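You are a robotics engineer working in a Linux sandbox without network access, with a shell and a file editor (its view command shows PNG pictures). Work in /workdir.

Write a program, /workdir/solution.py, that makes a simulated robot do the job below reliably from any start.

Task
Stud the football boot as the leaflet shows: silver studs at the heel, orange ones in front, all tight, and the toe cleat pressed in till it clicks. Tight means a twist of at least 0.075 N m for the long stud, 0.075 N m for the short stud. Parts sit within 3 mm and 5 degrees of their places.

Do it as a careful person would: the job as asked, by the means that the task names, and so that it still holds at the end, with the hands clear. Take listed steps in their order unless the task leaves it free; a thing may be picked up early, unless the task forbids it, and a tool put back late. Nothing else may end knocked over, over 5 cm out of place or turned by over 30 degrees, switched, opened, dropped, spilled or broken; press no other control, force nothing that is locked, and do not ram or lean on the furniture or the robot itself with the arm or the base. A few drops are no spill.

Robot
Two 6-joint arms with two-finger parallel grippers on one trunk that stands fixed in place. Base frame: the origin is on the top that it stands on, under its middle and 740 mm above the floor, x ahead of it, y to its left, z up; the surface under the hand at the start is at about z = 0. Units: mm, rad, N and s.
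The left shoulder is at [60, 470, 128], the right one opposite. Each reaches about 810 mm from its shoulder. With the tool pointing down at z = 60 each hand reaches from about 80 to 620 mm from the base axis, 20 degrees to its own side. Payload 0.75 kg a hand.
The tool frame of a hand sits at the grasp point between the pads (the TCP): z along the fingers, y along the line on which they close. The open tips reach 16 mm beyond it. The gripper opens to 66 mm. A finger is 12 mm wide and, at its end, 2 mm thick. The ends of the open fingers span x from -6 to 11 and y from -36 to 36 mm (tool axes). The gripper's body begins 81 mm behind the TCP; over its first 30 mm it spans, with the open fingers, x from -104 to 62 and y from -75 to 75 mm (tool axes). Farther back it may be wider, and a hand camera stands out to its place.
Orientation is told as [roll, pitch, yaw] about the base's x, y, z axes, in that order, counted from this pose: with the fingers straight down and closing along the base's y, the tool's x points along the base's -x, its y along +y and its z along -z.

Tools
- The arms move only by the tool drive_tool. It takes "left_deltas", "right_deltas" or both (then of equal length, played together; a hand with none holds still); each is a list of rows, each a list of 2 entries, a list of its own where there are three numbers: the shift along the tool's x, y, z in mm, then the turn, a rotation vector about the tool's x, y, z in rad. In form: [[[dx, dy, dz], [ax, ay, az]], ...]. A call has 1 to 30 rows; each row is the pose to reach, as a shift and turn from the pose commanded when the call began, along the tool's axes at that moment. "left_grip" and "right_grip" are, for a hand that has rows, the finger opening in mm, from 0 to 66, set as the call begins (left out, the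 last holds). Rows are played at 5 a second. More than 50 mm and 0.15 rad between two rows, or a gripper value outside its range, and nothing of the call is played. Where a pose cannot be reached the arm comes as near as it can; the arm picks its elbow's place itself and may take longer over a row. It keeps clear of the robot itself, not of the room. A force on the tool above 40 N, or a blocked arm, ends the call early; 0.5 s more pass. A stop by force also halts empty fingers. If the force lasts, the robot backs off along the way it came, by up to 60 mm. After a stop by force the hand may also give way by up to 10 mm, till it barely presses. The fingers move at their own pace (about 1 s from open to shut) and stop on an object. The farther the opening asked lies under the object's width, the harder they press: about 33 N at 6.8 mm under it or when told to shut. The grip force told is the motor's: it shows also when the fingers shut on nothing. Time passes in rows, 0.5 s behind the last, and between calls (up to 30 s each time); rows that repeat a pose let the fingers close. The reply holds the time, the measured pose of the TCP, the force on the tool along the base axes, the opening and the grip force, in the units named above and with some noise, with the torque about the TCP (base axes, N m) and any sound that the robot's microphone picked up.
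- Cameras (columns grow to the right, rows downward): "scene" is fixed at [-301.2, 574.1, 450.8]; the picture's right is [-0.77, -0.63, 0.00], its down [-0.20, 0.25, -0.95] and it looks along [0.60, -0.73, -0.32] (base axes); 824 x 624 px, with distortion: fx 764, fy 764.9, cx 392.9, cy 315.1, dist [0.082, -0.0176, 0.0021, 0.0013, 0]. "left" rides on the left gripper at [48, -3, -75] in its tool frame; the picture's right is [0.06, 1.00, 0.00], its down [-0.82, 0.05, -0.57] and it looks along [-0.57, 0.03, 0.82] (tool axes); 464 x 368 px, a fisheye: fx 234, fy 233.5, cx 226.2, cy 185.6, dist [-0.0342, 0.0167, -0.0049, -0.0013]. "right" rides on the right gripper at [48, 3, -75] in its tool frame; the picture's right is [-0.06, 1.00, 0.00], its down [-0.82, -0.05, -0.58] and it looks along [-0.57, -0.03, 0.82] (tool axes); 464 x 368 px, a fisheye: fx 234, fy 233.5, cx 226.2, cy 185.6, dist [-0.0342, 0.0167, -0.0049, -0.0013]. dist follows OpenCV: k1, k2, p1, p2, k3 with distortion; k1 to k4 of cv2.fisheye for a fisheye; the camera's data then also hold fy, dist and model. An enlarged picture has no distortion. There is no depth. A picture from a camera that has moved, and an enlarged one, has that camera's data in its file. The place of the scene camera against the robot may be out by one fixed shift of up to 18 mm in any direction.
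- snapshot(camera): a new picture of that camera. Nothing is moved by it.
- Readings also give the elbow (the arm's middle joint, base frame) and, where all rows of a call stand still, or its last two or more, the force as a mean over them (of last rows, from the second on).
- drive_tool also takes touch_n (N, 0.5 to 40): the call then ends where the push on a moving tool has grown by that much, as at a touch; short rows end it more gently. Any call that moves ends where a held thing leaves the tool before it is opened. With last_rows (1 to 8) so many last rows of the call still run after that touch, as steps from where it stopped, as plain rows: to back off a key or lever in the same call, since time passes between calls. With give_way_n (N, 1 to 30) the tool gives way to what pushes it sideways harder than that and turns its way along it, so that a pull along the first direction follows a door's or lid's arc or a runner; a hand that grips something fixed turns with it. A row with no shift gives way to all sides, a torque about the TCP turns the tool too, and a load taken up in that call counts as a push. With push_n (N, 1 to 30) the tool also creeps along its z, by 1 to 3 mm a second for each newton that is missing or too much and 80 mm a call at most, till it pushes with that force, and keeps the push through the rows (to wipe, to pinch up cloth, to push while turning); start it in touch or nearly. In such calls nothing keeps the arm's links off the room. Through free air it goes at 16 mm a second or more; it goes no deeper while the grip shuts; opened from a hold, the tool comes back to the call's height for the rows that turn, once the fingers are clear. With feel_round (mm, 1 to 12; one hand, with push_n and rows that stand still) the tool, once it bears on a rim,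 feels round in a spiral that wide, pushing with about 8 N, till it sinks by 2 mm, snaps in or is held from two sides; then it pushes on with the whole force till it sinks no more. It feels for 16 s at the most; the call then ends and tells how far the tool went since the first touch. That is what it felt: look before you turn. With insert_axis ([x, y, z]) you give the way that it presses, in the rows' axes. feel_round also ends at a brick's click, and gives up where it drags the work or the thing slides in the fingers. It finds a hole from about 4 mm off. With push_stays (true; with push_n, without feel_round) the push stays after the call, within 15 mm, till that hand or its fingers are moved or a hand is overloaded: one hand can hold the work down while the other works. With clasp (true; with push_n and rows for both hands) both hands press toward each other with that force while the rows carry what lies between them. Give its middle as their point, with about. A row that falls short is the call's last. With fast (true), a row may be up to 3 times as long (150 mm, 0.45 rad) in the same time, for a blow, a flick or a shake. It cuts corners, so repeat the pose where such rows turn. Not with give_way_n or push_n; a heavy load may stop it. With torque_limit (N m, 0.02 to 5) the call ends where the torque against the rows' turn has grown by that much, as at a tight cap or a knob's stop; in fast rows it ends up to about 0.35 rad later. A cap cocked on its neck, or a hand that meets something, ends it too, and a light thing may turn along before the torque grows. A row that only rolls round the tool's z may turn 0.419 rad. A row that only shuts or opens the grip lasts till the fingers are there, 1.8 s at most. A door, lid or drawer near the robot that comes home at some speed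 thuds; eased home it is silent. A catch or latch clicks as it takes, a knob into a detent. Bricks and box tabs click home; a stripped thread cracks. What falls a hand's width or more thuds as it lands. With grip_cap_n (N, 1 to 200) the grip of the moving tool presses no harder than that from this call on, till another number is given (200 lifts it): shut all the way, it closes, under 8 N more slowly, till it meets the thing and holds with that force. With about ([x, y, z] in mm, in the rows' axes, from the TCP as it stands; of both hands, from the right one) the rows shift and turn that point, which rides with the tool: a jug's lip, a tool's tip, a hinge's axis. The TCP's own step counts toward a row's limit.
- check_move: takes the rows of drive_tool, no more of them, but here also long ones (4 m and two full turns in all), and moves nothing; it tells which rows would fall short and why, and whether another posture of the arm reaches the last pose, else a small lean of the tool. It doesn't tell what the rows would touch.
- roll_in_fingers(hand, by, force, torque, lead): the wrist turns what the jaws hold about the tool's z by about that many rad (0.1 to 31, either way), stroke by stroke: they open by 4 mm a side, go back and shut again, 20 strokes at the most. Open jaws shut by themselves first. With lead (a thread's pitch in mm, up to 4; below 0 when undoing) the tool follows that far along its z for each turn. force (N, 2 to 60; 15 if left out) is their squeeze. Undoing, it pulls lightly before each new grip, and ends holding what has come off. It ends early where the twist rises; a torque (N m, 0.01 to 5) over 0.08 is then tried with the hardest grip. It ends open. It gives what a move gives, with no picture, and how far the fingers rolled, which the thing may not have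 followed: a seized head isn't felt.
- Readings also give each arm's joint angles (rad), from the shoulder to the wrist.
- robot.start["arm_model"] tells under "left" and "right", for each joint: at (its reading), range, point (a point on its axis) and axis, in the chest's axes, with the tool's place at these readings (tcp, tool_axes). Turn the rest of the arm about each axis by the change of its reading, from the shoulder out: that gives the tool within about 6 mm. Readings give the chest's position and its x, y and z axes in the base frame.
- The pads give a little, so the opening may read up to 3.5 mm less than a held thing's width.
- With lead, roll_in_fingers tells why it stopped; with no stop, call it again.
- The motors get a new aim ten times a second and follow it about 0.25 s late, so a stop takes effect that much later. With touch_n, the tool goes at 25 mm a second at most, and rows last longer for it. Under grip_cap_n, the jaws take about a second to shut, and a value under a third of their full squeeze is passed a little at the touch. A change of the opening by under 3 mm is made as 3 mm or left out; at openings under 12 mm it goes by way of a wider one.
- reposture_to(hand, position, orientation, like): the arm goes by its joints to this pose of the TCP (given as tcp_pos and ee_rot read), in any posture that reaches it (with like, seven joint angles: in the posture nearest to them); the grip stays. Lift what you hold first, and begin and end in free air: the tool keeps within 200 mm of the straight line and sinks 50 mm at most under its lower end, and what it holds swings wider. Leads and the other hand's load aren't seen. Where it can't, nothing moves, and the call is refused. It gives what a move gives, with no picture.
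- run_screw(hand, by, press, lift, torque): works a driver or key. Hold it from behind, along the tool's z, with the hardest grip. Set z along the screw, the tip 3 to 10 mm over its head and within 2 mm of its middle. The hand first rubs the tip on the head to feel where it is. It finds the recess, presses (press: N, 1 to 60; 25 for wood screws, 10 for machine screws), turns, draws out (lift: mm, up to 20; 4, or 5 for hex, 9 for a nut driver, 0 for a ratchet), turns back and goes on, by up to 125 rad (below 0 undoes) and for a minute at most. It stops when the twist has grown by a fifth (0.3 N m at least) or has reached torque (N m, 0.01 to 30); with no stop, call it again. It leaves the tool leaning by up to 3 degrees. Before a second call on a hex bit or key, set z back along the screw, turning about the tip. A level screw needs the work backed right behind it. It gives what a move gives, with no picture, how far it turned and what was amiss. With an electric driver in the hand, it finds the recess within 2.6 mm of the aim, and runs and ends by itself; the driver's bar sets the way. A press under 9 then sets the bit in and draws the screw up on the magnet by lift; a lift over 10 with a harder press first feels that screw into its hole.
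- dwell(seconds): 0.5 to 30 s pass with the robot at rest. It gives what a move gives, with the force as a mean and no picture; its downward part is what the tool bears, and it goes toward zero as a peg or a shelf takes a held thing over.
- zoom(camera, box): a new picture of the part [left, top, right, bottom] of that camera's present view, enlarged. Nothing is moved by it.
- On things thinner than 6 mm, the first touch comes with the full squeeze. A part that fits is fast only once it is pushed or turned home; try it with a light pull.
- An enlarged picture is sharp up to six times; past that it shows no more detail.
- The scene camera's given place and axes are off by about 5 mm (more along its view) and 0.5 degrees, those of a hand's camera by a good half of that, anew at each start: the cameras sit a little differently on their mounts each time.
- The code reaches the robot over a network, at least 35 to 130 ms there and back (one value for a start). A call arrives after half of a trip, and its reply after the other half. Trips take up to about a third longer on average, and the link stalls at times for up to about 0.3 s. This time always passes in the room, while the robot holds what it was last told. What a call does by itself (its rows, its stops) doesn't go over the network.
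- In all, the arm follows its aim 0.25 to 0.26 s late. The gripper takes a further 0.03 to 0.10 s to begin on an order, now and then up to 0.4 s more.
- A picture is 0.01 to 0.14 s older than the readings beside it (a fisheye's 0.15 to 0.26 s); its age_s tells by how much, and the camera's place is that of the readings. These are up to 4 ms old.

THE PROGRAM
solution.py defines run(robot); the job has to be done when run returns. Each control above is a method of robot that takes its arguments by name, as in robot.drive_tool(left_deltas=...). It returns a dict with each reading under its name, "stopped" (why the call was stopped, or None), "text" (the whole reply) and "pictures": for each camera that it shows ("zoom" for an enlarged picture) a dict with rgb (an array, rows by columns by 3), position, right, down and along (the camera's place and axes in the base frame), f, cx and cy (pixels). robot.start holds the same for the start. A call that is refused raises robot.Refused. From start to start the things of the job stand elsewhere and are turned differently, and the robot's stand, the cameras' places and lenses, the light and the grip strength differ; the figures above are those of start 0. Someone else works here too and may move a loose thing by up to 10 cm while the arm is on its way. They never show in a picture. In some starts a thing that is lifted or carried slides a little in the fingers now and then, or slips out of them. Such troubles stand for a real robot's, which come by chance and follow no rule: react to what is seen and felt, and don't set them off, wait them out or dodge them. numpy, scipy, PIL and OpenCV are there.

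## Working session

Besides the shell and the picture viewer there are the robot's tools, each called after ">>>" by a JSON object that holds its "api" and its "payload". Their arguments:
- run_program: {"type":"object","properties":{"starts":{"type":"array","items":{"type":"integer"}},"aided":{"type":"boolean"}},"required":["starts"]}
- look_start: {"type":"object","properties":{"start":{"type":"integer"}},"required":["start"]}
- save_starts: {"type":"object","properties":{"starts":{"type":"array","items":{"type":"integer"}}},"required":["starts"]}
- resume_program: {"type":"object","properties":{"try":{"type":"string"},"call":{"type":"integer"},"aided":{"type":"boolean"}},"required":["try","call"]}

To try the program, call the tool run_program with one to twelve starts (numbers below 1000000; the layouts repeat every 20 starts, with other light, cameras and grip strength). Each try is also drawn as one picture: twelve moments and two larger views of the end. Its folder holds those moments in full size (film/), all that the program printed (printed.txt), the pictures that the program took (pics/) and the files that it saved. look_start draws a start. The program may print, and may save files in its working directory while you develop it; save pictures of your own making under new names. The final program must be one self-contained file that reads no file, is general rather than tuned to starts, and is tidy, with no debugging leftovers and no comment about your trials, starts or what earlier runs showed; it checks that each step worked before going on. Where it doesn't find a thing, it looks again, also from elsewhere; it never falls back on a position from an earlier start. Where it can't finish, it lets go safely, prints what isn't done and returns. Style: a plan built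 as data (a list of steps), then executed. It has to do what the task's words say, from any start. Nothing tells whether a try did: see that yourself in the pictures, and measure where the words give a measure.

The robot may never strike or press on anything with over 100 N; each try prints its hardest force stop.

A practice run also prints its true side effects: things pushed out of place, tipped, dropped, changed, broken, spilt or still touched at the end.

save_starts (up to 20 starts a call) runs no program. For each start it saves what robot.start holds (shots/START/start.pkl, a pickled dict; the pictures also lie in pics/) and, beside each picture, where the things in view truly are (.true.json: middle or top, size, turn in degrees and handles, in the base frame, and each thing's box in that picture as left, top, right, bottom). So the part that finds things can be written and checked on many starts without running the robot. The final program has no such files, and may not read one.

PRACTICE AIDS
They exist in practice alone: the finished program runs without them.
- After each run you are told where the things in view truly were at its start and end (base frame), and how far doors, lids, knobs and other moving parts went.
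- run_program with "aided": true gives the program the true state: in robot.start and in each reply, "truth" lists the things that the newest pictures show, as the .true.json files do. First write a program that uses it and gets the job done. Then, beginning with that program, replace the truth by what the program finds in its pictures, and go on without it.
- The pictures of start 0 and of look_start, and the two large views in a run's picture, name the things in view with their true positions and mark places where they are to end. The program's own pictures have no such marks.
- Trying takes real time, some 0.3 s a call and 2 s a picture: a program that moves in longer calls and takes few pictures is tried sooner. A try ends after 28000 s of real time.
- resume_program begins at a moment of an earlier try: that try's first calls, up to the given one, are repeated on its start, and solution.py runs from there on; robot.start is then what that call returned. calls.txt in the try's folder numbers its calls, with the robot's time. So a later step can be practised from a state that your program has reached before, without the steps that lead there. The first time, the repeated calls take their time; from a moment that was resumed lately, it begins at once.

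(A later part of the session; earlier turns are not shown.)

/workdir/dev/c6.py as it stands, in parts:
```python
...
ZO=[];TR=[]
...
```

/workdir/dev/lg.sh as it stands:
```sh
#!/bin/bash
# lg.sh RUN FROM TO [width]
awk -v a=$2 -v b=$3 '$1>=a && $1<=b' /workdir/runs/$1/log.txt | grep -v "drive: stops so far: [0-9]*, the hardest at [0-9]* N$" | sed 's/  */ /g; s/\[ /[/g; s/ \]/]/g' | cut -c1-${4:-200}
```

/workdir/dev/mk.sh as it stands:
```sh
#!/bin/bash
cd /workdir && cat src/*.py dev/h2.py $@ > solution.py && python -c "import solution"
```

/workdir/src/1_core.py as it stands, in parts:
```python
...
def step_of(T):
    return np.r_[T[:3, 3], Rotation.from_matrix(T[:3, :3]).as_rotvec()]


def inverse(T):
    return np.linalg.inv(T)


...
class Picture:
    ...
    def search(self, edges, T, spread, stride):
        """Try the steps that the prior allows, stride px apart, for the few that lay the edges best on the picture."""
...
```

View /workdir/pics/m.png

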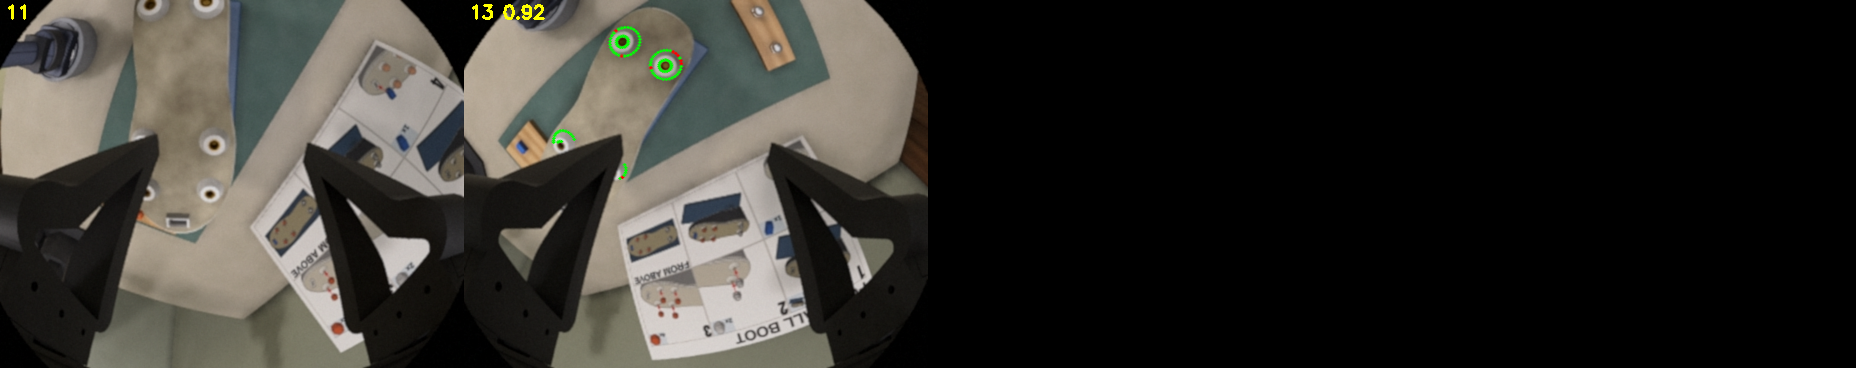

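```bash
cd /workdir/dev && cat > c17.py <<'EOF'
from c6 import *
prev=None; n=0; big=[]
for z in ZO:
    if 'hand' in z['holder'] and 'stud' in z['name']:
        d=z['res'][:3,3]+z['res'][:3,2]*8-z['local'][:3,3]-z['local'][:3,2]*8
        first=not(prev and prev['holder']==z['holder'] and prev['run']==z['run'])
        k=0 if first else k+1
        if k==1: n+=1
        if (k==1 and np.linalg.norm(d)>.45) or (k==0 and np.linalg.norm(d)>2): print(z['run'],z['i'],z['name'],k,d,np.degrees(step_of(z['res']@inverse(z['local']))[3:]))
    prev=z
print(n)
EOF
python c17.py; cd ..; dev/mk.sh
```

```text
021_start102 447 orange stud 1 [0.16 0.02 1.84] [-0.1   0.12  0.01]
021_start105 31 silver stud 1 [-0.38 -0.03  1.04] [ 0.25  0.59 -0.13]
021_start105 143 silver stud 1 [-0.85  0.05  2.46] [ 0.07 -0.07 -0.11]
022_start103 31 silver stud 1 [-0.39  0.    0.81] [ 0.09 -0.41  0.27]
022_start107 236 orange stud 1 [1.77 0.08 0.25] [-0.06 -4.07  0.24]
022_start107 355 orange stud 1 [0.09 0.02 1.62] [0.02 0.06 0.05]
022_start107 477 orange stud 1 [ 0.27 -0.01  3.98] [-0.21  0.05  0.1 ]
022_start107 583 orange stud 1 [ 0.09 -0.    2.45] [ 0.11 -0.04  0.  ]
022_start112 451 orange stud 1 [0.56 0.02 0.23] [ 0.11 -3.3   0.03]
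022_start114 349 orange stud 0 [ 1.08  0.12 -1.73] [ 0.34 -5.15  0.13]
022_start114 354 orange stud 1 [-0.59  0.02  3.6 ] [0.19 0.13 0.17]
022_start114 466 orange stud 1 [-0.25 -0.01  3.2 ] [-0.07  0.02 -0.  ]
022_start118 65 silver stud 1 [-0.92  0.    4.28] [-0.21 -2.49 -0.15]
022_start118 405 orange stud 1 [0.12 0.02 1.27] [ 0.08 -0.12 -0.1 ]
022_start118 517 orange stud 1 [0.12 0.01 0.9 ] [-0.07 -0.11  0.05]
022_start119 31 silver stud 1 [-0.2  -0.01  2.19] [0.12 0.01 0.01]
022_start125 135 silver stud 1 [-0.58  0.02  1.37] [-0.1  -0.09  0.04]
022_start125 236 orange stud 1 [0.04 0.01 0.97] [-0.01 -0.63  0.06]
022_start125 346 orange stud 1 [0.03 0.01 1.11] [ 0.1  -0.59 -0.11]
022_start125 450 orange stud 1 [ 1.68  0.08 -0.37] [-0.04 -6.71  0.05]
022_start125 558 orange stud 1 [1.41 0.07 0.13] [ 0.03 -6.36  0.04]
84
```

>>> {"api": "run_program", "payload": {"starts": [209,210,202,207,214,216,219,208,201,204,206,215]}}

```text
start 209: the program ran to its end; ended at 1369 s after 809 calls; force stops 0; side effects: none; picture: runs/024_start209/film.png
truly, at the start (base frame, mm): mounted football boot middle [258.0, -27.0, 85.0], turned -7.0 degrees; long stud middle [305.0, 290.0, 25.0], turned -90.0 degrees; long stud middle [245.0, 290.0, 25.0], turned -90.0 degrees; short stud middle [320.0, -130.0, 23.0], turned -90.0 degrees; short stud middle [265.0, -130.0, 23.0], turned -90.0 degrees; short stud middle [320.0, -185.0, 23.0], turned -90.0 degrees; short stud middle [265.0, -185.0, 23.0], turned -90.0 degrees; toe cleat middle [210.0, -158.0, 24.0], turned -90.0 degrees; stud kit board middle [275.0, 75.0, 10.0], turned -90.0 degrees; stud leaflet middle [570.0, 75.0, 133.0], turned -90.0 degrees
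truly, at the end (base frame, mm): mounted football boot middle [260.0, -27.0, 85.0], turned -8.0 degrees; long stud middle [167.0, 8.0, 168.0], turned 7.0 degrees; long stud middle [161.0, -34.0, 168.0], turned -68.0 degrees; short stud middle [277.0, -61.0, 166.0], turned -173.0 degrees; short stud middle [326.0, -71.0, 166.0], turned 141.0 degrees; short stud middle [286.0, 1.0, 166.0], turned -158.0 degrees; short stud middle [334.0, -9.0, 166.0], turned 95.0 degrees; toe cleat middle [369.0, -49.0, 164.0], turned 172.0 degrees
screw orange stud: the left hand does not get to its place
 809 1369.2 END real 1737.59

start 210: the program ran to its end; ended at 1393 s after 805 calls; force stops 0; side effects: none; picture: runs/024_start210/film.png
truly, at the start (base frame, mm): mounted football boot middle [268.0, -46.0, 85.0], turned 52.0 degrees; long stud middle [305.0, 190.0, 25.0], turned -90.0 degrees; long stud middle [245.0, 190.0, 25.0], turned -90.0 degrees; short stud middle [320.0, -230.0, 23.0], turned -90.0 degrees; short stud middle [265.0, -230.0, 23.0], turned -90.0 degrees; short stud middle [320.0, -285.0, 23.0], turned -90.0 degrees; short stud middle [265.0, -285.0, 23.0], turned -90.0 degrees; toe cleat middle [210.0, -257.0, 24.0], turned -90.0 degrees; stud kit board middle [275.0, -25.0, 10.0], turned -90.0 degrees; stud leaflet middle [574.0, -38.0, 133.0], turned -90.0 degrees
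truly, at the end (base frame, mm): mounted football boot middle [268.0, -45.0, 85.0], turned 51.0 degrees; long stud middle [191.0, -107.0, 168.0], turned 156.0 degrees; long stud middle [224.0, -133.0, 168.0], turned -10.0 degrees; short stud middle [306.0, -47.0, 166.0], turned -129.0 degrees; short stud middle [257.0, -8.0, 166.0], turned -99.0 degrees; short stud middle [339.0, -10.0, 166.0], turned -144.0 degrees; short stud middle [290.0, 29.0, 166.0], turned 81.0 degrees; toe cleat middle [342.0, 39.0, 164.0], turned -129.0 degrees
screw orange stud: the right hand does not get to its place
 805 1393.3 END real 1766.36

start 202: the program ran to its end; ended at 1289 s after 781 calls; force stops 0; side effects: none; picture: runs/024_start202/film.png
truly, at the start (base frame, mm): mounted football boot middle [259.0, 72.0, 85.0], turned -95.0 degrees; long stud middle [240.0, 241.0, 25.0], turned -89.0 degrees; short stud middle [323.0, -177.0, 23.0], turned -89.0 degrees; short stud middle [268.0, -178.0, 23.0], turned -89.0 degrees; short stud middle [324.0, -232.0, 23.0], turned -89.0 degrees; short stud middle [269.0, -233.0, 23.0], turned -89.0 degrees; toe cleat middle [214.0, -207.0, 24.0], turned -89.0 degrees; stud kit board middle [274.0, 27.0, 10.0], turned -89.0 degrees; stud leaflet middle [570.0, 25.0, 133.0], turned -90.0 degrees
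truly, at the end (base frame, mm): mounted football boot middle [260.0, 71.0, 85.0], turned -95.0 degrees; long stud middle [248.0, 169.0, 168.0], turned 54.0 degrees; long stud middle [290.0, 165.0, 168.0], turned 115.0 degrees; short stud middle [219.0, 4.0, 166.0], turned 144.0 degrees; short stud middle [281.0, -2.0, 166.0], turned -21.0 degrees; short stud middle [227.0, 53.0, 166.0], turned -156.0 degrees; short stud middle [289.0, 47.0, 166.0], turned -96.0 degrees; toe cleat middle [243.0, -39.0, 164.0], turned -95.0 degrees
screw orange stud: the left hand does not get to its place
screw orange stud: the right hand does not get to its place
 781 1289.1 END real 1686.03

start 207: the program ran to its end; ended at 1291 s after 756 calls; force stops 0; side effects: none; picture: runs/024_start207/film.png
truly, at the start (base frame, mm): mounted football boot middle [307.0, -52.0, 85.0], turned 18.0 degrees; long stud middle [355.0, 240.0, 25.0], turned -90.0 degrees; long stud middle [295.0, 240.0, 25.0], turned -90.0 degrees; short stud middle [370.0, -180.0, 23.0], turned -90.0 degrees; short stud middle [315.0, -180.0, 23.0], turned -90.0 degrees; short stud middle [370.0, -235.0, 23.0], turned -90.0 degrees; short stud middle [315.0, -235.0, 23.0], turned -90.0 degrees; toe cleat middle [260.0, -207.0, 24.0], turned -90.0 degrees; stud kit board middle [325.0, 25.0, 10.0], turned -90.0 degrees; stud leaflet middle [619.0, 40.0, 133.0], turned -90.0 degrees
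truly, at the end (base frame, mm): mounted football boot middle [308.0, -52.0, 85.0], turned 18.0 degrees; long stud middle [210.0, -61.0, 168.0], turned 153.0 degrees; long stud middle [223.0, -101.0, 168.0], turned 3.0 degrees; short stud middle [338.0, -75.0, 166.0], turned 137.0 degrees; short stud middle [386.0, -63.0, 166.0], turned 122.0 degrees; short stud middle [320.0, -16.0, 166.0], turned -14.0 degrees; short stud middle [368.0, -4.0, 166.0], turned -117.0 degrees; toe cleat middle [416.0, -24.0, 164.0], turned -162.0 degrees
 756 1290.5 END real 1638.83

start 214: the program ran to its end; ended at 1326 s after 769 calls; force stops 0; side effects: none; picture: runs/024_start214/film.png
truly, at the start (base frame, mm): mounted football boot middle [258.0, 37.0, 85.0], turned -5.0 degrees; long stud middle [305.0, 190.0, 25.0], turned -90.0 degrees; long stud middle [245.0, 190.0, 25.0], turned -90.0 degrees; short stud middle [320.0, -230.0, 23.0], turned -90.0 degrees; short stud middle [265.0, -230.0, 23.0], turned -90.0 degrees; short stud middle [320.0, -285.0, 23.0], turned -90.0 degrees; short stud middle [265.0, -285.0, 23.0], turned -90.0 degrees; toe cleat middle [210.0, -257.0, 24.0], turned -90.0 degrees; stud kit board middle [275.0, -25.0, 10.0], turned -90.0 degrees; stud leaflet middle [570.0, -25.0, 133.0], turned -90.0 degrees
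truly, at the end (base frame, mm): mounted football boot middle [258.0, 37.0, 84.0], turned -5.0 degrees; long stud middle [163.0, 66.0, 166.0], turned -5.0 degrees; long stud middle [160.0, 24.0, 166.0], turned -95.0 degrees; short stud middle [277.0, 4.0, 165.0], turned -155.0 degrees; short stud middle [326.0, -3.0, 166.0], turned 100.0 degrees; short stud middle [282.0, 66.0, 165.0], turned -125.0 degrees; short stud middle [331.0, 59.0, 166.0], turned 115.0 degrees; toe cleat middle [368.0, 21.0, 164.0], turned 175.0 degrees
screw orange stud: the right hand does not get to its place
 769 1326.0 END real 1681.41

start 216: the program ran to its end; ended at 1321 s after 759 calls; force stops 0; side effects: none; picture: runs/024_start216/film.png
truly, at the start (base frame, mm): mounted football boot middle [219.0, 7.0, 85.0], turned 46.0 degrees; long stud middle [255.0, 190.0, 25.0], turned -90.0 degrees; long stud middle [195.0, 190.0, 25.0], turned -90.0 degrees; short stud middle [270.0, -230.0, 23.0], turned -90.0 degrees; short stud middle [215.0, -230.0, 23.0], turned -90.0 degrees; short stud middle [270.0, -285.0, 23.0], turned -90.0 degrees; short stud middle [215.0, -285.0, 23.0], turned -90.0 degrees; toe cleat middle [160.0, -257.0, 24.0], turned -90.0 degrees; stud kit board middle [225.0, -25.0, 10.0], turned -90.0 degrees; stud leaflet middle [520.0, -25.0, 133.0], turned -90.0 degrees
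truly, at the end (base frame, mm): mounted football boot middle [220.0, 7.0, 85.0], turned 47.0 degrees; long stud middle [139.0, -48.0, 168.0], turned -89.0 degrees; long stud middle [169.0, -77.0, 168.0], turned 151.0 degrees; short stud middle [258.0, 2.0, 166.0], turned -119.0 degrees; short stud middle [213.0, 44.0, 166.0], turned -178.0 degrees; short stud middle [294.0, 36.0, 166.0], turned 17.0 degrees; short stud middle [249.0, 78.0, 166.0], turned 16.0 degrees; toe cleat middle [301.0, 84.0, 164.0], turned -133.0 degrees
 759 1320.6 END real 1695.24

start 219: the program ran to its end; ended at 1341 s after 754 calls; force stops 0; side effects: none; picture: runs/024_start219/film.png
truly, at the start (base frame, mm): mounted football boot middle [240.0, 109.0, 85.0], turned -57.0 degrees; long stud middle [298.0, 286.0, 25.0], turned -88.0 degrees; long stud middle [238.0, 285.0, 25.0], turned -88.0 degrees; short stud middle [325.0, -133.0, 23.0], turned -88.0 degrees; short stud middle [270.0, -135.0, 23.0], turned -88.0 degrees; short stud middle [327.0, -188.0, 23.0], turned -88.0 degrees; short stud middle [272.0, -190.0, 23.0], turned -88.0 degrees; toe cleat middle [216.0, -164.0, 24.0], turned -88.0 degrees; stud kit board middle [274.0, 71.0, 10.0], turned -88.0 degrees; stud leaflet middle [571.0, 64.0, 133.0], turned -90.0 degrees
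truly, at the end (base frame, mm): mounted football boot middle [241.0, 109.0, 85.0], turned -57.0 degrees; long stud middle [206.0, 201.0, 168.0], turned 78.0 degrees; long stud middle [171.0, 178.0, 168.0], turned 153.0 degrees; short stud middle [251.0, 30.0, 166.0], turned 153.0 degrees; short stud middle [227.0, 73.0, 166.0], turned -162.0 degrees; short stud middle [303.0, 64.0, 166.0], turned -116.0 degrees; short stud middle [279.0, 107.0, 166.0], turned 122.0 degrees; toe cleat middle [297.0, 12.0, 164.0], turned 123.0 degrees
 754 1340.6 END real 1671.53

start 208: the program ran to its end; ended at 1358 s after 803 calls; force stops 0; side effects: none; picture: runs/024_start208/film.png
truly, at the start (base frame, mm): mounted football boot middle [302.0, 0.0, 85.0], turned -13.0 degrees; long stud middle [355.0, 190.0, 25.0], turned -90.0 degrees; long stud middle [295.0, 190.0, 25.0], turned -90.0 degrees; short stud middle [370.0, -230.0, 23.0], turned -90.0 degrees; short stud middle [315.0, -230.0, 23.0], turned -90.0 degrees; short stud middle [370.0, -285.0, 23.0], turned -90.0 degrees; short stud middle [315.0, -285.0, 23.0], turned -90.0 degrees; toe cleat middle [260.0, -257.0, 24.0], turned -90.0 degrees; stud kit board middle [325.0, -25.0, 10.0], turned -90.0 degrees; stud leaflet middle [620.0, -25.0, 133.0], turned -90.0 degrees
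truly, at the end (base frame, mm): mounted football boot middle [303.0, -2.0, 85.0], turned -13.0 degrees; long stud middle [213.0, 39.0, 168.0], turned -13.0 degrees; long stud middle [203.0, -2.0, 167.0], turned -103.0 degrees; short stud middle [316.0, -39.0, 165.0], turned 166.0 degrees; short stud middle [363.0, -53.0, 166.0], turned 16.0 degrees; short stud middle [330.0, 21.0, 167.0], turned 1.0 degrees; short stud middle [377.0, 7.0, 167.0], turned -13.0 degrees; toe cleat middle [409.0, -35.0, 165.0], turned 167.0 degrees
 803 1358.4 END real 1736.24

start 201: the program ran to its end; ended at 1366 s after 782 calls; force stops 0; side effects: none; picture: runs/024_start201/film.png
truly, at the start (base frame, mm): mounted football boot middle [305.0, -25.0, 85.0], turned -90.0 degrees; long stud middle [355.0, 190.0, 25.0], turned -90.0 degrees; long stud middle [295.0, 190.0, 25.0], turned -90.0 degrees; short stud middle [370.0, -230.0, 23.0], turned -90.0 degrees; short stud middle [315.0, -230.0, 23.0], turned -90.0 degrees; short stud middle [370.0, -285.0, 23.0], turned -90.0 degrees; short stud middle [315.0, -285.0, 23.0], turned -90.0 degrees; toe cleat middle [260.0, -257.0, 24.0], turned -90.0 degrees; stud kit board middle [325.0, -25.0, 10.0], turned -90.0 degrees; stud leaflet middle [620.0, -25.0, 133.0], turned -90.0 degrees
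truly, at the end (base frame, mm): mounted football boot middle [306.0, -24.0, 85.0], turned -90.0 degrees; long stud middle [285.0, 72.0, 168.0], turned 179.0 degrees; long stud middle [327.0, 72.0, 168.0], turned 104.0 degrees; short stud middle [271.0, -96.0, 166.0], turned 14.0 degrees; short stud middle [333.0, -96.0, 166.0], turned 120.0 degrees; short stud middle [275.0, -46.0, 166.0], turned -121.0 degrees; short stud middle [337.0, -46.0, 166.0], turned -31.0 degrees; toe cleat middle [299.0, -136.0, 164.0], turned -90.0 degrees
screw orange stud: the right hand does not get to its place
 782 1366.2 END real 1727.30

start 204: the program ran to its end; ended at 1208 s after 726 calls; force stops 0; side effects: none; picture: runs/024_start204/film.png
truly, at the start (base frame, mm): mounted football boot middle [223.0, 3.0, 85.0], turned -77.0 degrees; long stud middle [255.0, 190.0, 25.0], turned -90.0 degrees; long stud middle [195.0, 190.0, 25.0], turned -90.0 degrees; short stud middle [270.0, -230.0, 23.0], turned -90.0 degrees; short stud middle [215.0, -230.0, 23.0], turned -90.0 degrees; short stud middle [270.0, -285.0, 23.0], turned -90.0 degrees; short stud middle [215.0, -285.0, 23.0], turned -90.0 degrees; toe cleat middle [160.0, -257.0, 24.0], turned -90.0 degrees; stud kit board middle [225.0, -25.0, 10.0], turned -90.0 degrees; stud leaflet middle [520.0, -25.0, 133.0], turned -90.0 degrees
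truly, at the end (base frame, mm): mounted football boot middle [223.0, 4.0, 85.0], turned -77.0 degrees; long stud middle [182.0, 93.0, 168.0], turned 72.0 degrees; long stud middle [223.0, 102.0, 168.0], turned 118.0 degrees; short stud middle [206.0, -73.0, 166.0], turned 147.0 degrees; short stud middle [266.0, -60.0, 166.0], turned -4.0 degrees; short stud middle [198.0, -24.0, 166.0], turned -169.0 degrees; short stud middle [258.0, -11.0, 166.0], turned -2.0 degrees; toe cleat middle [242.0, -106.0, 164.0], turned -78.0 degrees
 726 1208.4 END real 1571.87

start 206: the program ran to its end; ended at 1253 s after 741 calls; force stops 0; side effects: none; picture: runs/024_start206/film.png
truly, at the start (base frame, mm): mounted football boot middle [258.0, -71.0, 85.0], turned 14.0 degrees; long stud middle [305.0, 190.0, 25.0], turned -90.0 degrees; long stud middle [245.0, 190.0, 25.0], turned -90.0 degrees; short stud middle [320.0, -230.0, 23.0], turned -90.0 degrees; short stud middle [265.0, -230.0, 23.0], turned -90.0 degrees; short stud middle [320.0, -285.0, 23.0], turned -90.0 degrees; short stud middle [265.0, -285.0, 23.0], turned -90.0 degrees; toe cleat middle [210.0, -258.0, 24.0], turned -90.0 degrees; stud kit board middle [275.0, -25.0, 10.0], turned -90.0 degrees
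truly, at the end (base frame, mm): mounted football boot middle [259.0, -71.0, 85.0], turned 14.0 degrees; long stud middle [160.0, -73.0, 168.0], turned 162.0 degrees; long stud middle [170.0, -114.0, 168.0], turned -17.0 degrees; short stud middle [288.0, -96.0, 166.0], turned -136.0 degrees; short stud middle [336.0, -87.0, 166.0], turned 28.0 degrees; short stud middle [273.0, -36.0, 166.0], turned -17.0 degrees; short stud middle [322.0, -27.0, 166.0], turned 43.0 degrees; toe cleat middle [368.0, -51.0, 164.0], turned 14.0 degrees
 741 1253.4 END real 1631.51

start 215: the program ran to its end; ended at 1413 s after 805 calls; force stops 0; side effects: none; picture: runs/024_start215/film.png
truly, at the start (base frame, mm): mounted football boot middle [222.0, 35.0, 85.0], turned -13.0 degrees; long stud middle [255.0, 190.0, 25.0], turned -90.0 degrees; long stud middle [195.0, 190.0, 25.0], turned -90.0 degrees; short stud middle [270.0, -230.0, 23.0], turned -90.0 degrees; short stud middle [215.0, -230.0, 23.0], turned -90.0 degrees; short stud middle [270.0, -285.0, 23.0], turned -90.0 degrees; short stud middle [215.0, -285.0, 23.0], turned -90.0 degrees; toe cleat middle [160.0, -257.0, 24.0], turned -90.0 degrees; stud leaflet middle [522.0, 51.0, 133.0], turned -90.0 degrees; stud kit board middle [225.0, -25.0, 10.0], turned -90.0 degrees
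truly, at the end (base frame, mm): mounted football boot middle [223.0, 35.0, 85.0], turned -13.0 degrees; long stud middle [133.0, 76.0, 168.0], turned -13.0 degrees; long stud middle [124.0, 35.0, 168.0], turned -119.0 degrees; short stud middle [237.0, -1.0, 166.0], turned -163.0 degrees; short stud middle [285.0, -14.0, 166.0], turned 1.0 degrees; short stud middle [251.0, 60.0, 166.0], turned -116.0 degrees; short stud middle [298.0, 46.0, 166.0], turned 18.0 degrees; toe cleat middle [330.0, 4.0, 164.0], turned 167.0 degrees
calibrate left hand: the left hand's fingertips are not seen well
 805 1412.6 END real 1812.28
```

```bash
cd /workdir && for s in 209 210 202 214 201; do for n in $(grep "SETBACK.*does not get" runs/024_start$s/log.txt | awk '{print $1}'); do echo "== $s $n"; dev/lg.sh 024_start$s $((n-9)) $((n+0)) 185 | grep -v "head pan\|renew" | tail -9; done; done | cut -c1-175
```

```text
== 209 486
 478 821.5 drive: stopped in row 8 (left hand): the torque grew by the amount asked
 478 821.5 roll [2.93 0.21 0. 0.67] q7 -0.96 F [2.0, -4.7, 2.7] T [0.07, 0.12, -0.04] gap 15.10 23.10 tip [285.49 -0.6 165.72]
 479 823.8 roll [-2.01] q7 -2.00 F [1.5, -2.5, 2.7] T [0.15, 0.03, -0.06] gap 26.00 0.20 tip [285.4 -1.54 170.1]
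 480 823.8 measure orange stud share 1.00 step [0.18 0.38 -0.1 0.02 -0.19 3.05] local [22.34 29.79 -0.63 -60.42 0.19] in tool [-1.03 2.39 22.74] []
 481 826.2 trim l [-0. -1.66 15.98] sag [2.47 9.17 46.14 -1.62 -21.06 -0.77] fr [1.5 1.14 0.9 0.64 0.76 1.41]
 486 835.6 !! SETBACK the left hand does not get to its place
 486 835.6 RECOVER
== 210 469
 463 823.5 measure orange stud share 0.99 step [0.27 0.1 -0.08 0.12 0.04 1.79] local [71.27 -34.55 -0.46 -105.81 0.13] in tool [-0.12 1.93 19.19] []
 464 825.4 trim r [1.98 -0.69 6.57] sag [3.64 24.27 19.88 0.05 -7.16 2.99] fr [0.89 1.02 0.5 0.78 0.5 0.67]
 465 827.5 trim r [1.99 -0.75 7.46] sag [3.64 24.27 19.88 0.05 -7.16 2.99] fr [0.89 1.02 0.5 0.78 0.5 0.67]
 466 829.9 trim r [2.54 -0.86 7.48] sag [3.64 24.27 19.88 0.05 -7.16 2.99] fr [0.89 1.02 0.5 0.78 0.5 0.67]
 467 832.2 trim r [3.24 0.26 4.89] sag [3.64 24.27 19.88 0.05 -7.16 2.99] fr [0.89 1.02 0.5 0.78 0.5 0.67]
 468 834.4 trim r [2.86 -0.43 7.17] sag [3.64 24.27 19.88 0.05 -7.16 2.99] fr [0.89 1.02 0.5 0.78 0.5 0.67]
 469 836.8 trim r [3.56 -0.71 4.84] sag [3.64 24.27 19.88 0.05 -7.16 2.99] fr [0.89 1.02 0.5 0.78 0.5 0.67]
 469 836.8 !! SETBACK the right hand does not get to its place
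 469 836.8 RECOVER
== 202 325
 317 540.7 drive: stopped in row 8 (left hand): the torque grew by the amount asked
 317 540.7 roll [2.93 0.21 0. 0.67] q7 -0.89 F [0.2, -0.9, 0.6] T [-0.11, 0.01, 0.01] gap 14.80 32.10 tip [296.7 45.17 165.44]
 318 542.7 roll [-1.94] q7 -1.94 F [1.4, -2.6, 0.7] T [-0.06, -0.06, -0.03] gap 26.10 0.00 tip [296.57 45.39 165.04]
 319 542.7 measure orange stud share 0.97 step [0.73 -0.31 -0.05 0.11 -0.16 1.87] local [21.79 31.44 -0.36 89.61 0.19] in tool [-0.62 0.88 17.55] []
 320 544.4 trim l [0.05 -0.44 1.93] sag [1.48 22.46 7.13 -0.28 0.15 0.86] fr [1.11 1.08 1.19 0.56 1.06 0.85]
 325 552.1 !! SETBACK the left hand does not get to its place
 325 552.1 RECOVER
== 202 565
 559 937.0 measure orange stud share 1.00 step [-0.22 0.16 -0.2 0.02 -0.29 2.35] local [70.67 27.41 -0.11 164.56 0.3] in tool [-1.07 0.95 18.24] []
 560 938.7 trim r [-2.49 1.04 3.4] sag [-4.71 22.11 10.14 -0.66 -6.01 -0.8] fr [1.04 1.01 1.35 1.23 1.47 1.17]
 561 940.7 trim r [-2.17 1.23 1.3] sag [-4.71 22.11 10.14 -0.66 -6.01 -0.8] fr [1.04 1.01 1.35 1.23 1.47 1.17]
 562 942.6 trim r [-1.98 1.03 2.3] sag [-4.71 22.11 10.14 -0.66 -6.01 -0.8] fr [1.04 1.01 1.35 1.23 1.47 1.17]
 563 944.5 trim r [-2.39 0.8 0.38] sag [-4.71 22.11 10.14 -0.66 -6.01 -0.8] fr [1.04 1.01 1.35 1.23 1.47 1.17]
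 564 946.5 trim r [-2.69 -0.17 -0.44] sag [-4.71 22.11 10.14 -0.66 -6.01 -0.8] fr [1.04 1.01 1.35 1.23 1.47 1.17]
 565 948.4 trim r [-1.72 2.31 4.07] sag [-4.71 22.11 10.14 -0.66 -6.01 -0.8] fr [1.04 1.01 1.35 1.23 1.47 1.17]
 565 948.4 !! SETBACK the right hand does not get to its place
 565 948.4 RECOVER
== 214 556
 550 964.8 measure orange stud share 1.00 step [0.11 0.59 -0.09 0.37 0.13 2.19] local [70.99 -34.71 0.25 -165.51 0.4] in tool [-0.97 1.58 16.2] []
 551 966.9 trim r [-1.21 1.74 7.01] sag [-2.98 29.43 17.09 -4.45 -7.43 -3.4] fr [1.28 0.95 0.92 0.91 0.98 1.06]
 552 969.1 trim r [-1.62 1.34 6.34] sag [-2.98 29.43 17.09 -4.45 -7.43 -3.4] fr [1.28 0.95 0.92 0.91 0.98 1.06]
 553 971.3 trim r [-1.64 1.22 7.86] sag [-2.98 29.43 17.09 -4.45 -7.43 -3.4] fr [1.28 0.95 0.92 0.91 0.98 1.06]
 554 973.8 trim r [-1.12 1.74 7.21] sag [-2.98 29.43 17.09 -4.45 -7.43 -3.4] fr [1.28 0.95 0.92 0.91 0.98 1.06]
 555 976.0 trim r [-1.63 1.74 6.34] sag [-2.98 29.43 17.09 -4.45 -7.43 -3.4] fr [1.28 0.95 0.92 0.91 0.98 1.06]
 556 978.1 trim r [-1.62 1.46 7.08] sag [-2.98 29.43 17.09 -4.45 -7.43 -3.4] fr [1.28 0.95 0.92 0.91 0.98 1.06]
 556 978.1 !! SETBACK the right hand does not get to its place
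 556 978.1 RECOVER
== 201 353
 347 614.2 measure orange stud share 1.00 step [0.19 -0.07 0.01 0.13 -0.03 2.76] local [21.59 30.66 0.07 149.07 0.13] in tool [-0.66 0.99 14.43] []
 348 616.6 trim r [3.84 -0.47 4.92] sag [4.54 19.89 15.44 -0.45 -5.2 4.49] fr [1.26 0.98 1.14 0.92 1.02 1.3]
 349 618.9 trim r [2.11 -0.19 1.12] sag [4.54 19.89 15.44 -0.45 -5.2 4.49] fr [1.26 0.98 1.14 0.92 1.02 1.3]
 350 620.5 trim r [1.34 -1.76 1.81] sag [4.54 19.89 15.44 -0.45 -5.2 4.49] fr [1.26 0.98 1.14 0.92 1.02 1.3]
 351 622.6 trim r [2.13 -0.58 4.42] sag [4.54 19.89 15.44 -0.45 -5.2 4.49] fr [1.26 0.98 1.14 0.92 1.02 1.3]
 352 624.7 trim r [2.47 -0.14 4.42] sag [4.54 19.89 15.44 -0.45 -5.2 4.49] fr [1.26 0.98 1.14 0.92 1.02 1.3]
 353 627.0 trim r [2.36 -0.34 5.52] sag [4.54 19.89 15.44 -0.45 -5.2 4.49] fr [1.26 0.98 1.14 0.92 1.02 1.3]
 353 627.0 !! SETBACK the right hand does not get to its place
 353 627.0 RECOVER
```

```bash
cd /workdir && dev/lg.sh 024_start215 0 40 120 | grep -v "head pan\|renew" | head -20; python dev/rp.py 024_start215 1,2,3,7,8,9,11,12,13,15,16,17 | tail -1
```

```text
 3 0.0 calibrate left False [48.08 -2.3 -75.19]
 10 9.1 calibrate left False [48.08 -2.3 -75.19]
 14 14.6 calibrate left False [48.08 -2.3 -75.19]
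 18 18.6 calibrate left False [48.08 -2.3 -75.19]
 22 23.9 calibrate left False [48.08 -2.3 -75.19]
 22 23.9 !! SETBACK the left hand's fingertips are not seen well
 22 23.9 RECOVER
 25 23.9 calibrate left False [48.08 -2.3 -75.19]
 29 31.2 calibrate left False [48.08 -2.3 -75.19]
 33 36.7 calibrate left True [41.02 -1.85 -67.84]
 36 36.7 calibrate right True [44.42 6.97 -78.24]
 36 36.7 LOCATE boot
 38 41.6 find l boot True pose [217.5 31.14 162.87 -11.42 0.57]
 38 41.6 LOCATE kit board
 40 46.0 find l kit board True pose [225.86 -28.41 -0.01 0.95 0.01]
 40 46.0 ALIGN right hand
shown
```

View /workdir/pics/m.png

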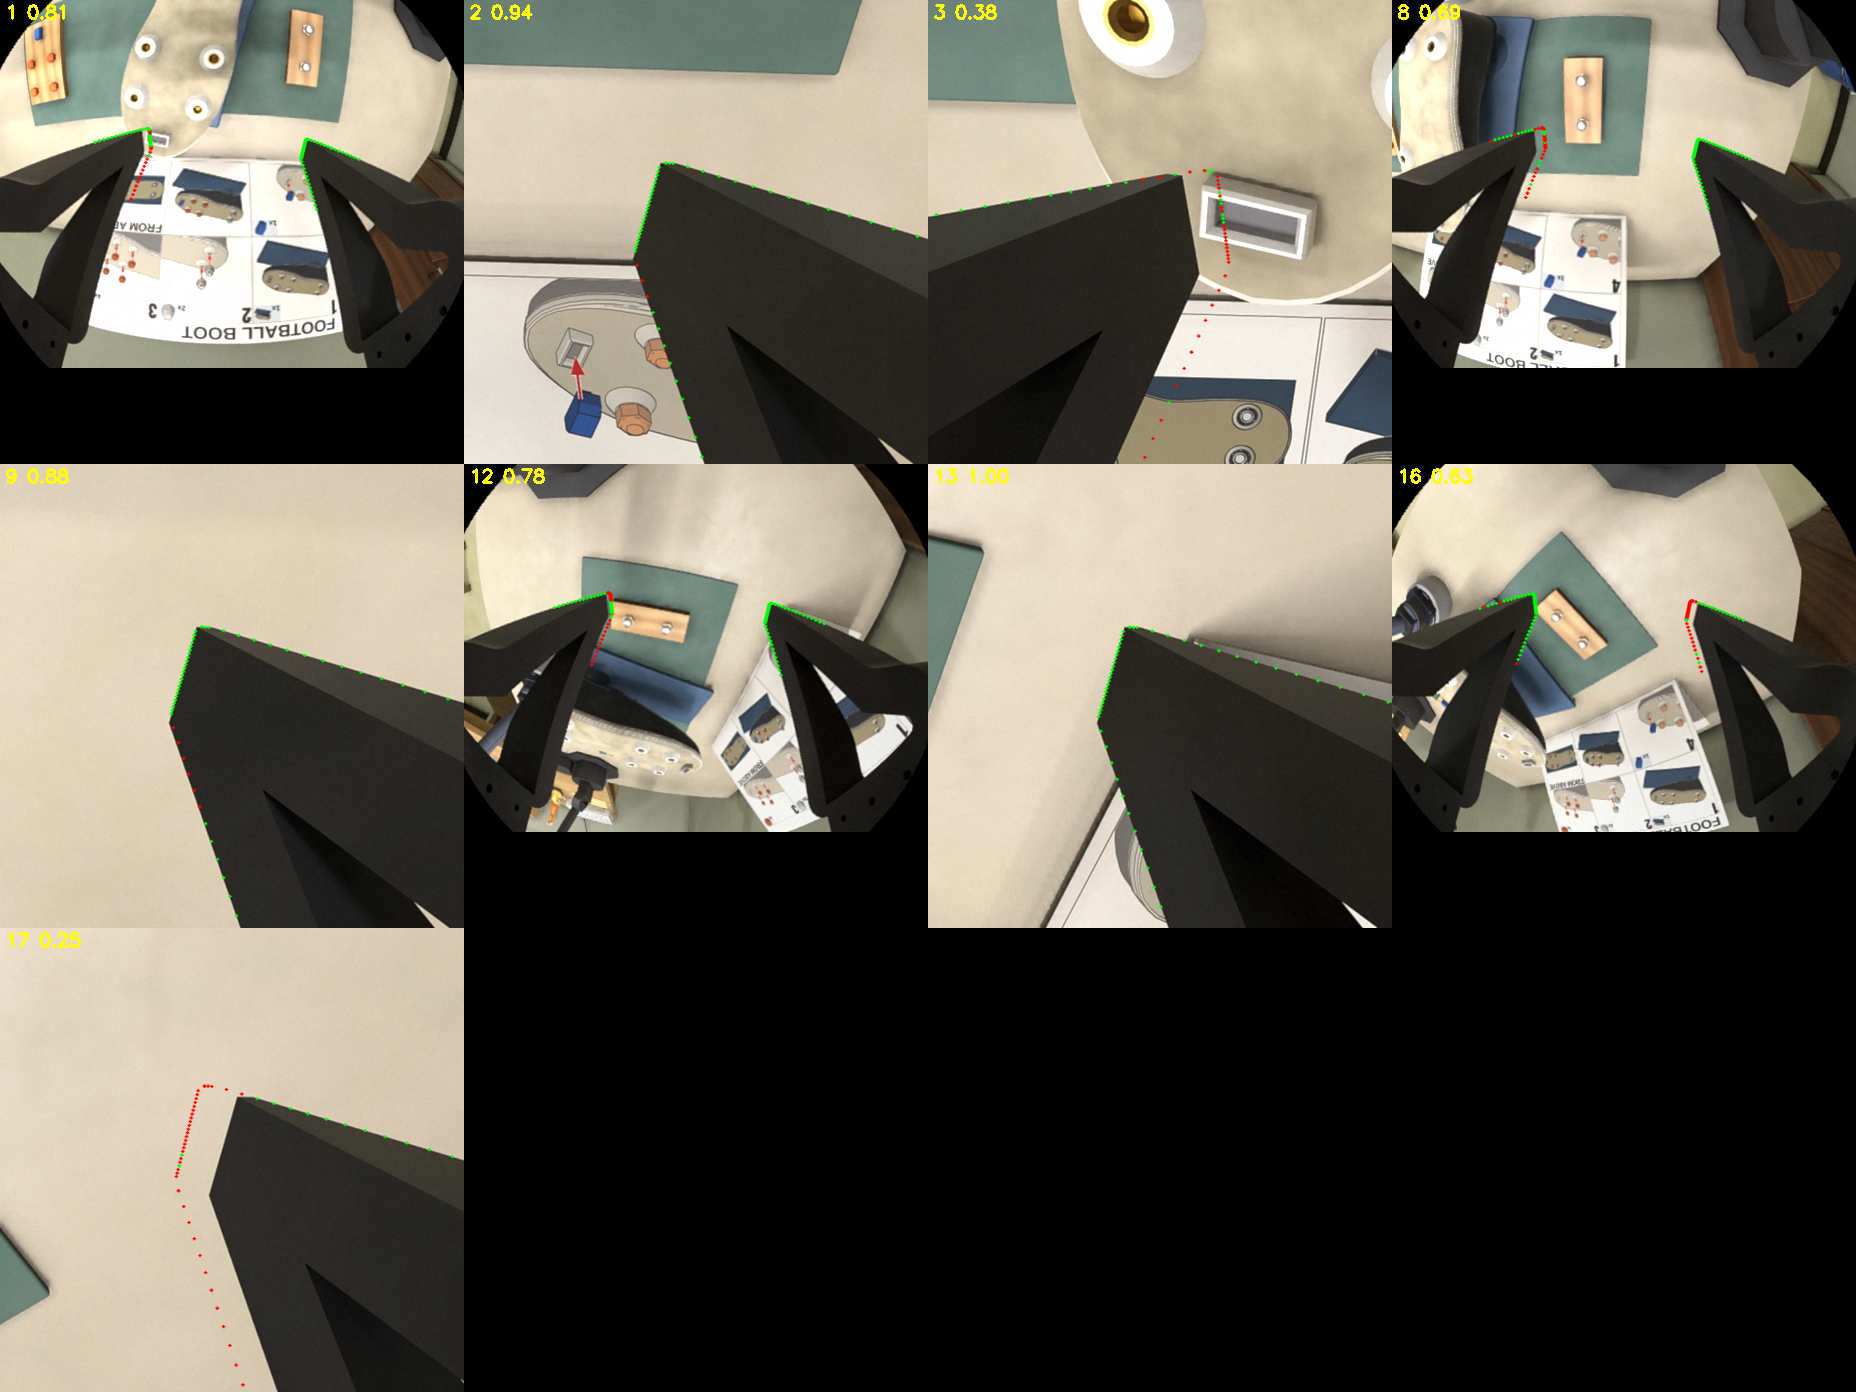

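```bash
cd /workdir && python - <<'EOF'
import glob,re,numpy as np
np.set_printoptions(precision=1,suppress=True,linewidth=200)
D={}
for f in glob.glob('runs/02[1-9]*/log.txt'):
    for l in open(f):
        m=re.search(r'calibrate (\w+) True \[(.*)\]',l)
        if m: D[f.split('start')[1][:3],m[1]]=np.array(m[2].split(),float)-[48,-3 if m[1]=='left' else 3,-75]
A=np.array(list(D.values())); v=np.array([-.57,0,.82]); w=np.array([.82,0,.57])
print(len(A)); print('along',np.sort(A@v)); print('across',np.sort(A@w)); print('y',np.sort(A[:,1]))
EOF
dev/lg.sh 024_start209 425 486 185 | grep -v "head pan, tilt: [^|]*$\|renew\|measure\|grip (" | cut -c1-150
```

```text
60
along [-7.2 -6.6 -5.8 -5.1 -3.7 -3.7 -2.8 -2.7 -2.5 -2.5 -2.4 -2.  -1.6 -1.2 -1.2 -0.9 -0.8 -0.6 -0.6 -0.6 -0.5 -0.4 -0.4 -0.2 -0.1  0.2  0.4  0.5  0.6  0.9  0.9  1.1  1.3  1.3  1.4  1.6  1.6  1.8  1.9
  1.9  2.   2.   2.   2.   2.2  2.2  2.7  2.8  3.1  3.2  3.3  3.6  3.7  3.9  4.7  4.9  5.7  5.8  6.6  9.8]
across [-5.  -4.8 -4.7 -4.6 -4.6 -3.9 -3.8 -3.8 -3.4 -3.2 -3.1 -3.1 -2.7 -2.6 -2.4 -2.4 -2.4 -2.2 -2.1 -2.1 -1.9 -1.9 -1.8 -1.8 -1.8 -1.8 -1.7 -1.6 -1.6 -1.6 -1.6 -1.6 -1.4 -1.4 -1.3 -1.1 -1.1 -1.  -1.
 -0.9 -0.6 -0.4 -0.4 -0.4 -0.3 -0.3 -0.2 -0.2  0.   0.1  0.2  0.3  0.5  0.5  0.7  0.8  0.8  0.9  0.9  2.2]
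y [-3.6 -3.2 -2.6 -2.5 -2.5 -2.5 -2.2 -2.1 -1.9 -1.7 -1.6 -1.6 -1.4 -1.3 -1.2 -1.2 -1.1 -1.  -1.  -0.9 -0.9 -0.9 -0.8 -0.8 -0.6 -0.6 -0.5 -0.4 -0.4 -0.2 -0.1 -0.   0.1  0.2  0.3  0.4  0.6  0.7  1.
  1.1  1.1  1.1  1.2  1.2  1.4  1.5  1.5  1.5  1.6  1.8  1.9  2.   2.3  2.3  2.3  2.4  2.4  2.8  3.   4. ]
 426 725.7 roll [2.93 0.41 0. 0.67] q7 2.93 F [-3.5, 5.8, 6.3] T [0.01, 0.06, 0.04] gap 14.80 23.30 tip [281.46 0.23 168.69]
 428 730.8 roll [-2.31] q7 -2.30 F [0.1, -1.5, 0.8] T [0.0, 0.02, -0.04] gap 25.80 0.00 tip [282.13 -0.63 173.08]
 430 732.9 trim l [-0.27 0.35 0.07] sag [2.44 11.12 39.97 -3.15 -17.3 -0.3] fr [1.25 1.17 1.08 0.56 1.08 1.21]
 430 732.9 settle l [-0.27 0.35 0.07]
 433 738.4 roll [2.93 0.41 0. 0.67] q7 2.93 F [-1.4, 1.3, 14.0] T [0.24, 0.05, 0.01] gap 14.80 22.90 tip [281.35 -0.48 168.15]
 435 743.3 roll [-2.31] q7 -2.31 F [5.0, -10.7, 4.4] T [0.18, 0.0, -0.04] gap 25.80 0.00 tip [281.66 -1.78 168.93]
 437 745.5 trim l [-0.54 -1.12 1.36] sag [3.11 10.74 39.03 -3.21 -17.94 -0.34] fr [1.4 1.17 1.13 0.56 1.14 1.21]
 438 747.1 trim l [-0.47 -0.6 1.25] sag [3.38 10.45 38.04 -2.73 -17.81 -0.4] fr [1.45 1.17 1.19 0.56 1.14 1.21]
 439 748.6 trim l [-0.67 -0.13 0.57] sag [4.05 11. 36.4 -3.3 -16.21 -0.71] fr [1.5 1.17 1.27 0.56 1.29 1.21]
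 439 748.6 settle l [-0.67 -0.13 0.57]
 442 754.1 roll [2.93 0.41 0. 0.67] q7 2.93 F [-1.7, 2.6, 10.8] T [0.04, 0.08, 0.03] gap 14.80 23.10 tip [282.54 -0.24 167.92]
 444 759.0 roll [-2.31] q7 -2.30 F [-3.1, 6.5, -3.8] T [-0.07, -0.02, -0.03] gap 25.80 0.20 tip [283.19 0.04 167.02]
 446 760.8 trim l [0.25 -0.65 -0.58] sag [3.65 10.92 37.21 -2.22 -17.95 0.08] fr [1.41 1.17 1.32 0.56 1.46 1.34]
 446 760.8 settle l [0.25 -0.65 -0.58]
 449 766.2 roll [2.93 0.41 0. 0.67] q7 2.93 F [-7.0, 10.7, 3.6] T [-0.09, 0.03, 0.05] gap 14.80 22.60 tip [282.25 0.2 165.99]
 451 771.2 roll [-2.31] q7 -2.30 F [5.7, -11.6, 4.8] T [0.18, 0.06, -0.03] gap 25.80 0.10 tip [283.33 -0.63 165.18]
 453 773.0 trim l [0.72 -0.03 3.01] sag [3.38 11.01 33.43 -2.6 -15.73 -0.06] fr [1.36 1.17 1.11 0.56 1.25 1.32]
 454 774.9 trim l [-0.38 1.64 -5.57] sag [2.96 10.77 40.6 -2.18 -18.51 -0.04] fr [1.45 1.17 0.73 0.56 0.98 1.32]
 456 778.6 trim l [-0.1 0.02 -1.82] sag [2.12 8.17 45.68 -1.46 -22.92 0.16] fr [1.5 1.14 0.5 0.64 0.56 1.32]
 457 780.2 trim l [-0.4 0.66 -0.71] sag [2.29 8. 46.82 -1.74 -22.63 0.2] fr [1.5 1.14 0.56 0.64 0.54 1.32]
 458 781.7 trim l [0.01 -0.12 2.28] sag [2.28 8.9 42.56 -1.66 -19.32 0.27] fr [1.5 1.14 0.5 0.64 0.85 1.32]
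 458 781.7 settle l [0.01 -0.12 2.28]
 461 789.6 roll [2.93 0.21 0. 0.67] q7 2.93 F [-6.1, 9.0, 4.2] T [-0.08, 0.03, 0.03] gap 14.80 22.40 tip [282.15 -0.37 168.54]
 463 794.5 roll [-2.31] q7 -2.30 F [-4.8, 7.7, -4.1] T [-0.03, -0.08, -0.02] gap 25.80 0.00 tip [281.74 -0.72 170.92]
 465 796.8 trim l [-0.43 -1.24 0.41] sag [2.93 8.56 42.67 -1.74 -21.05 -0.47] fr [1.5 1.14 0.5 0.64 0.69 1.19]
 466 798.3 trim l [-0.28 0.51 0.02] sag [3.02 9.69 40.67 -1.9 -18.35 -1.4] fr [1.5 1.14 0.61 0.64 0.5 1.35]
 466 798.3 settle l [-0.28 0.51 0.02]
 469 806.2 roll [2.93 0.21 0. 0.67] q7 2.93 F [-8.6, 15.9, 0.7] T [-0.11, 0.03, 0.07] gap 14.80 23.00 tip [282.11 0.04 164.93]
 471 811.8 roll [-2.3] q7 -2.30 F [6.4, -12.0, 5.3] T [0.13, 0.11, -0.02] gap 25.80 0.00 tip [283.09 -0.78 163.02]
 473 814.0 trim l [-0.09 0.28 -2.33] sag [2.9 9.35 44.05 -1.68 -20.56 -1.26] fr [1.48 1.14 0.79 0.64 0.71 1.38]
 474 815.5 trim l [0.11 0.58 -1.93] sag [2.67 9.11 46.78 -1.69 -21.94 -0.96] fr [1.48 1.14 0.93 0.64 0.84 1.38]
 475 817.2 trim l [0.12 0.33 0.46] sag [2.47 9.17 46.14 -1.62 -21.06 -0.77] fr [1.5 1.14 0.9 0.64 0.76 1.41]
 475 817.2 settle l [0.12 0.33 0.46]
 478 821.5 drive: stopped in row 8 (left hand): the torque grew by the amount asked
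 478 821.5 roll [2.93 0.21 0. 0.67] q7 -0.96 F [2.0, -4.7, 2.7] T [0.07, 0.12, -0.04] gap 15.10 23.10 tip [285.49 -0.6 165.72]
 479 823.8 roll [-2.01] q7 -2.00 F [1.5, -2.5, 2.7] T [0.15, 0.03, -0.06] gap 26.00 0.20 tip [285.4 -1.54 170.1]
 481 826.2 trim l [-0. -1.66 15.98] sag [2.47 9.17 46.14 -1.62 -21.06 -0.77] fr [1.5 1.14 0.9 0.64 0.76 1.41]
 486 835.6 !! SETBACK the left hand does not get to its place
 486 835.6 RECOVER
```

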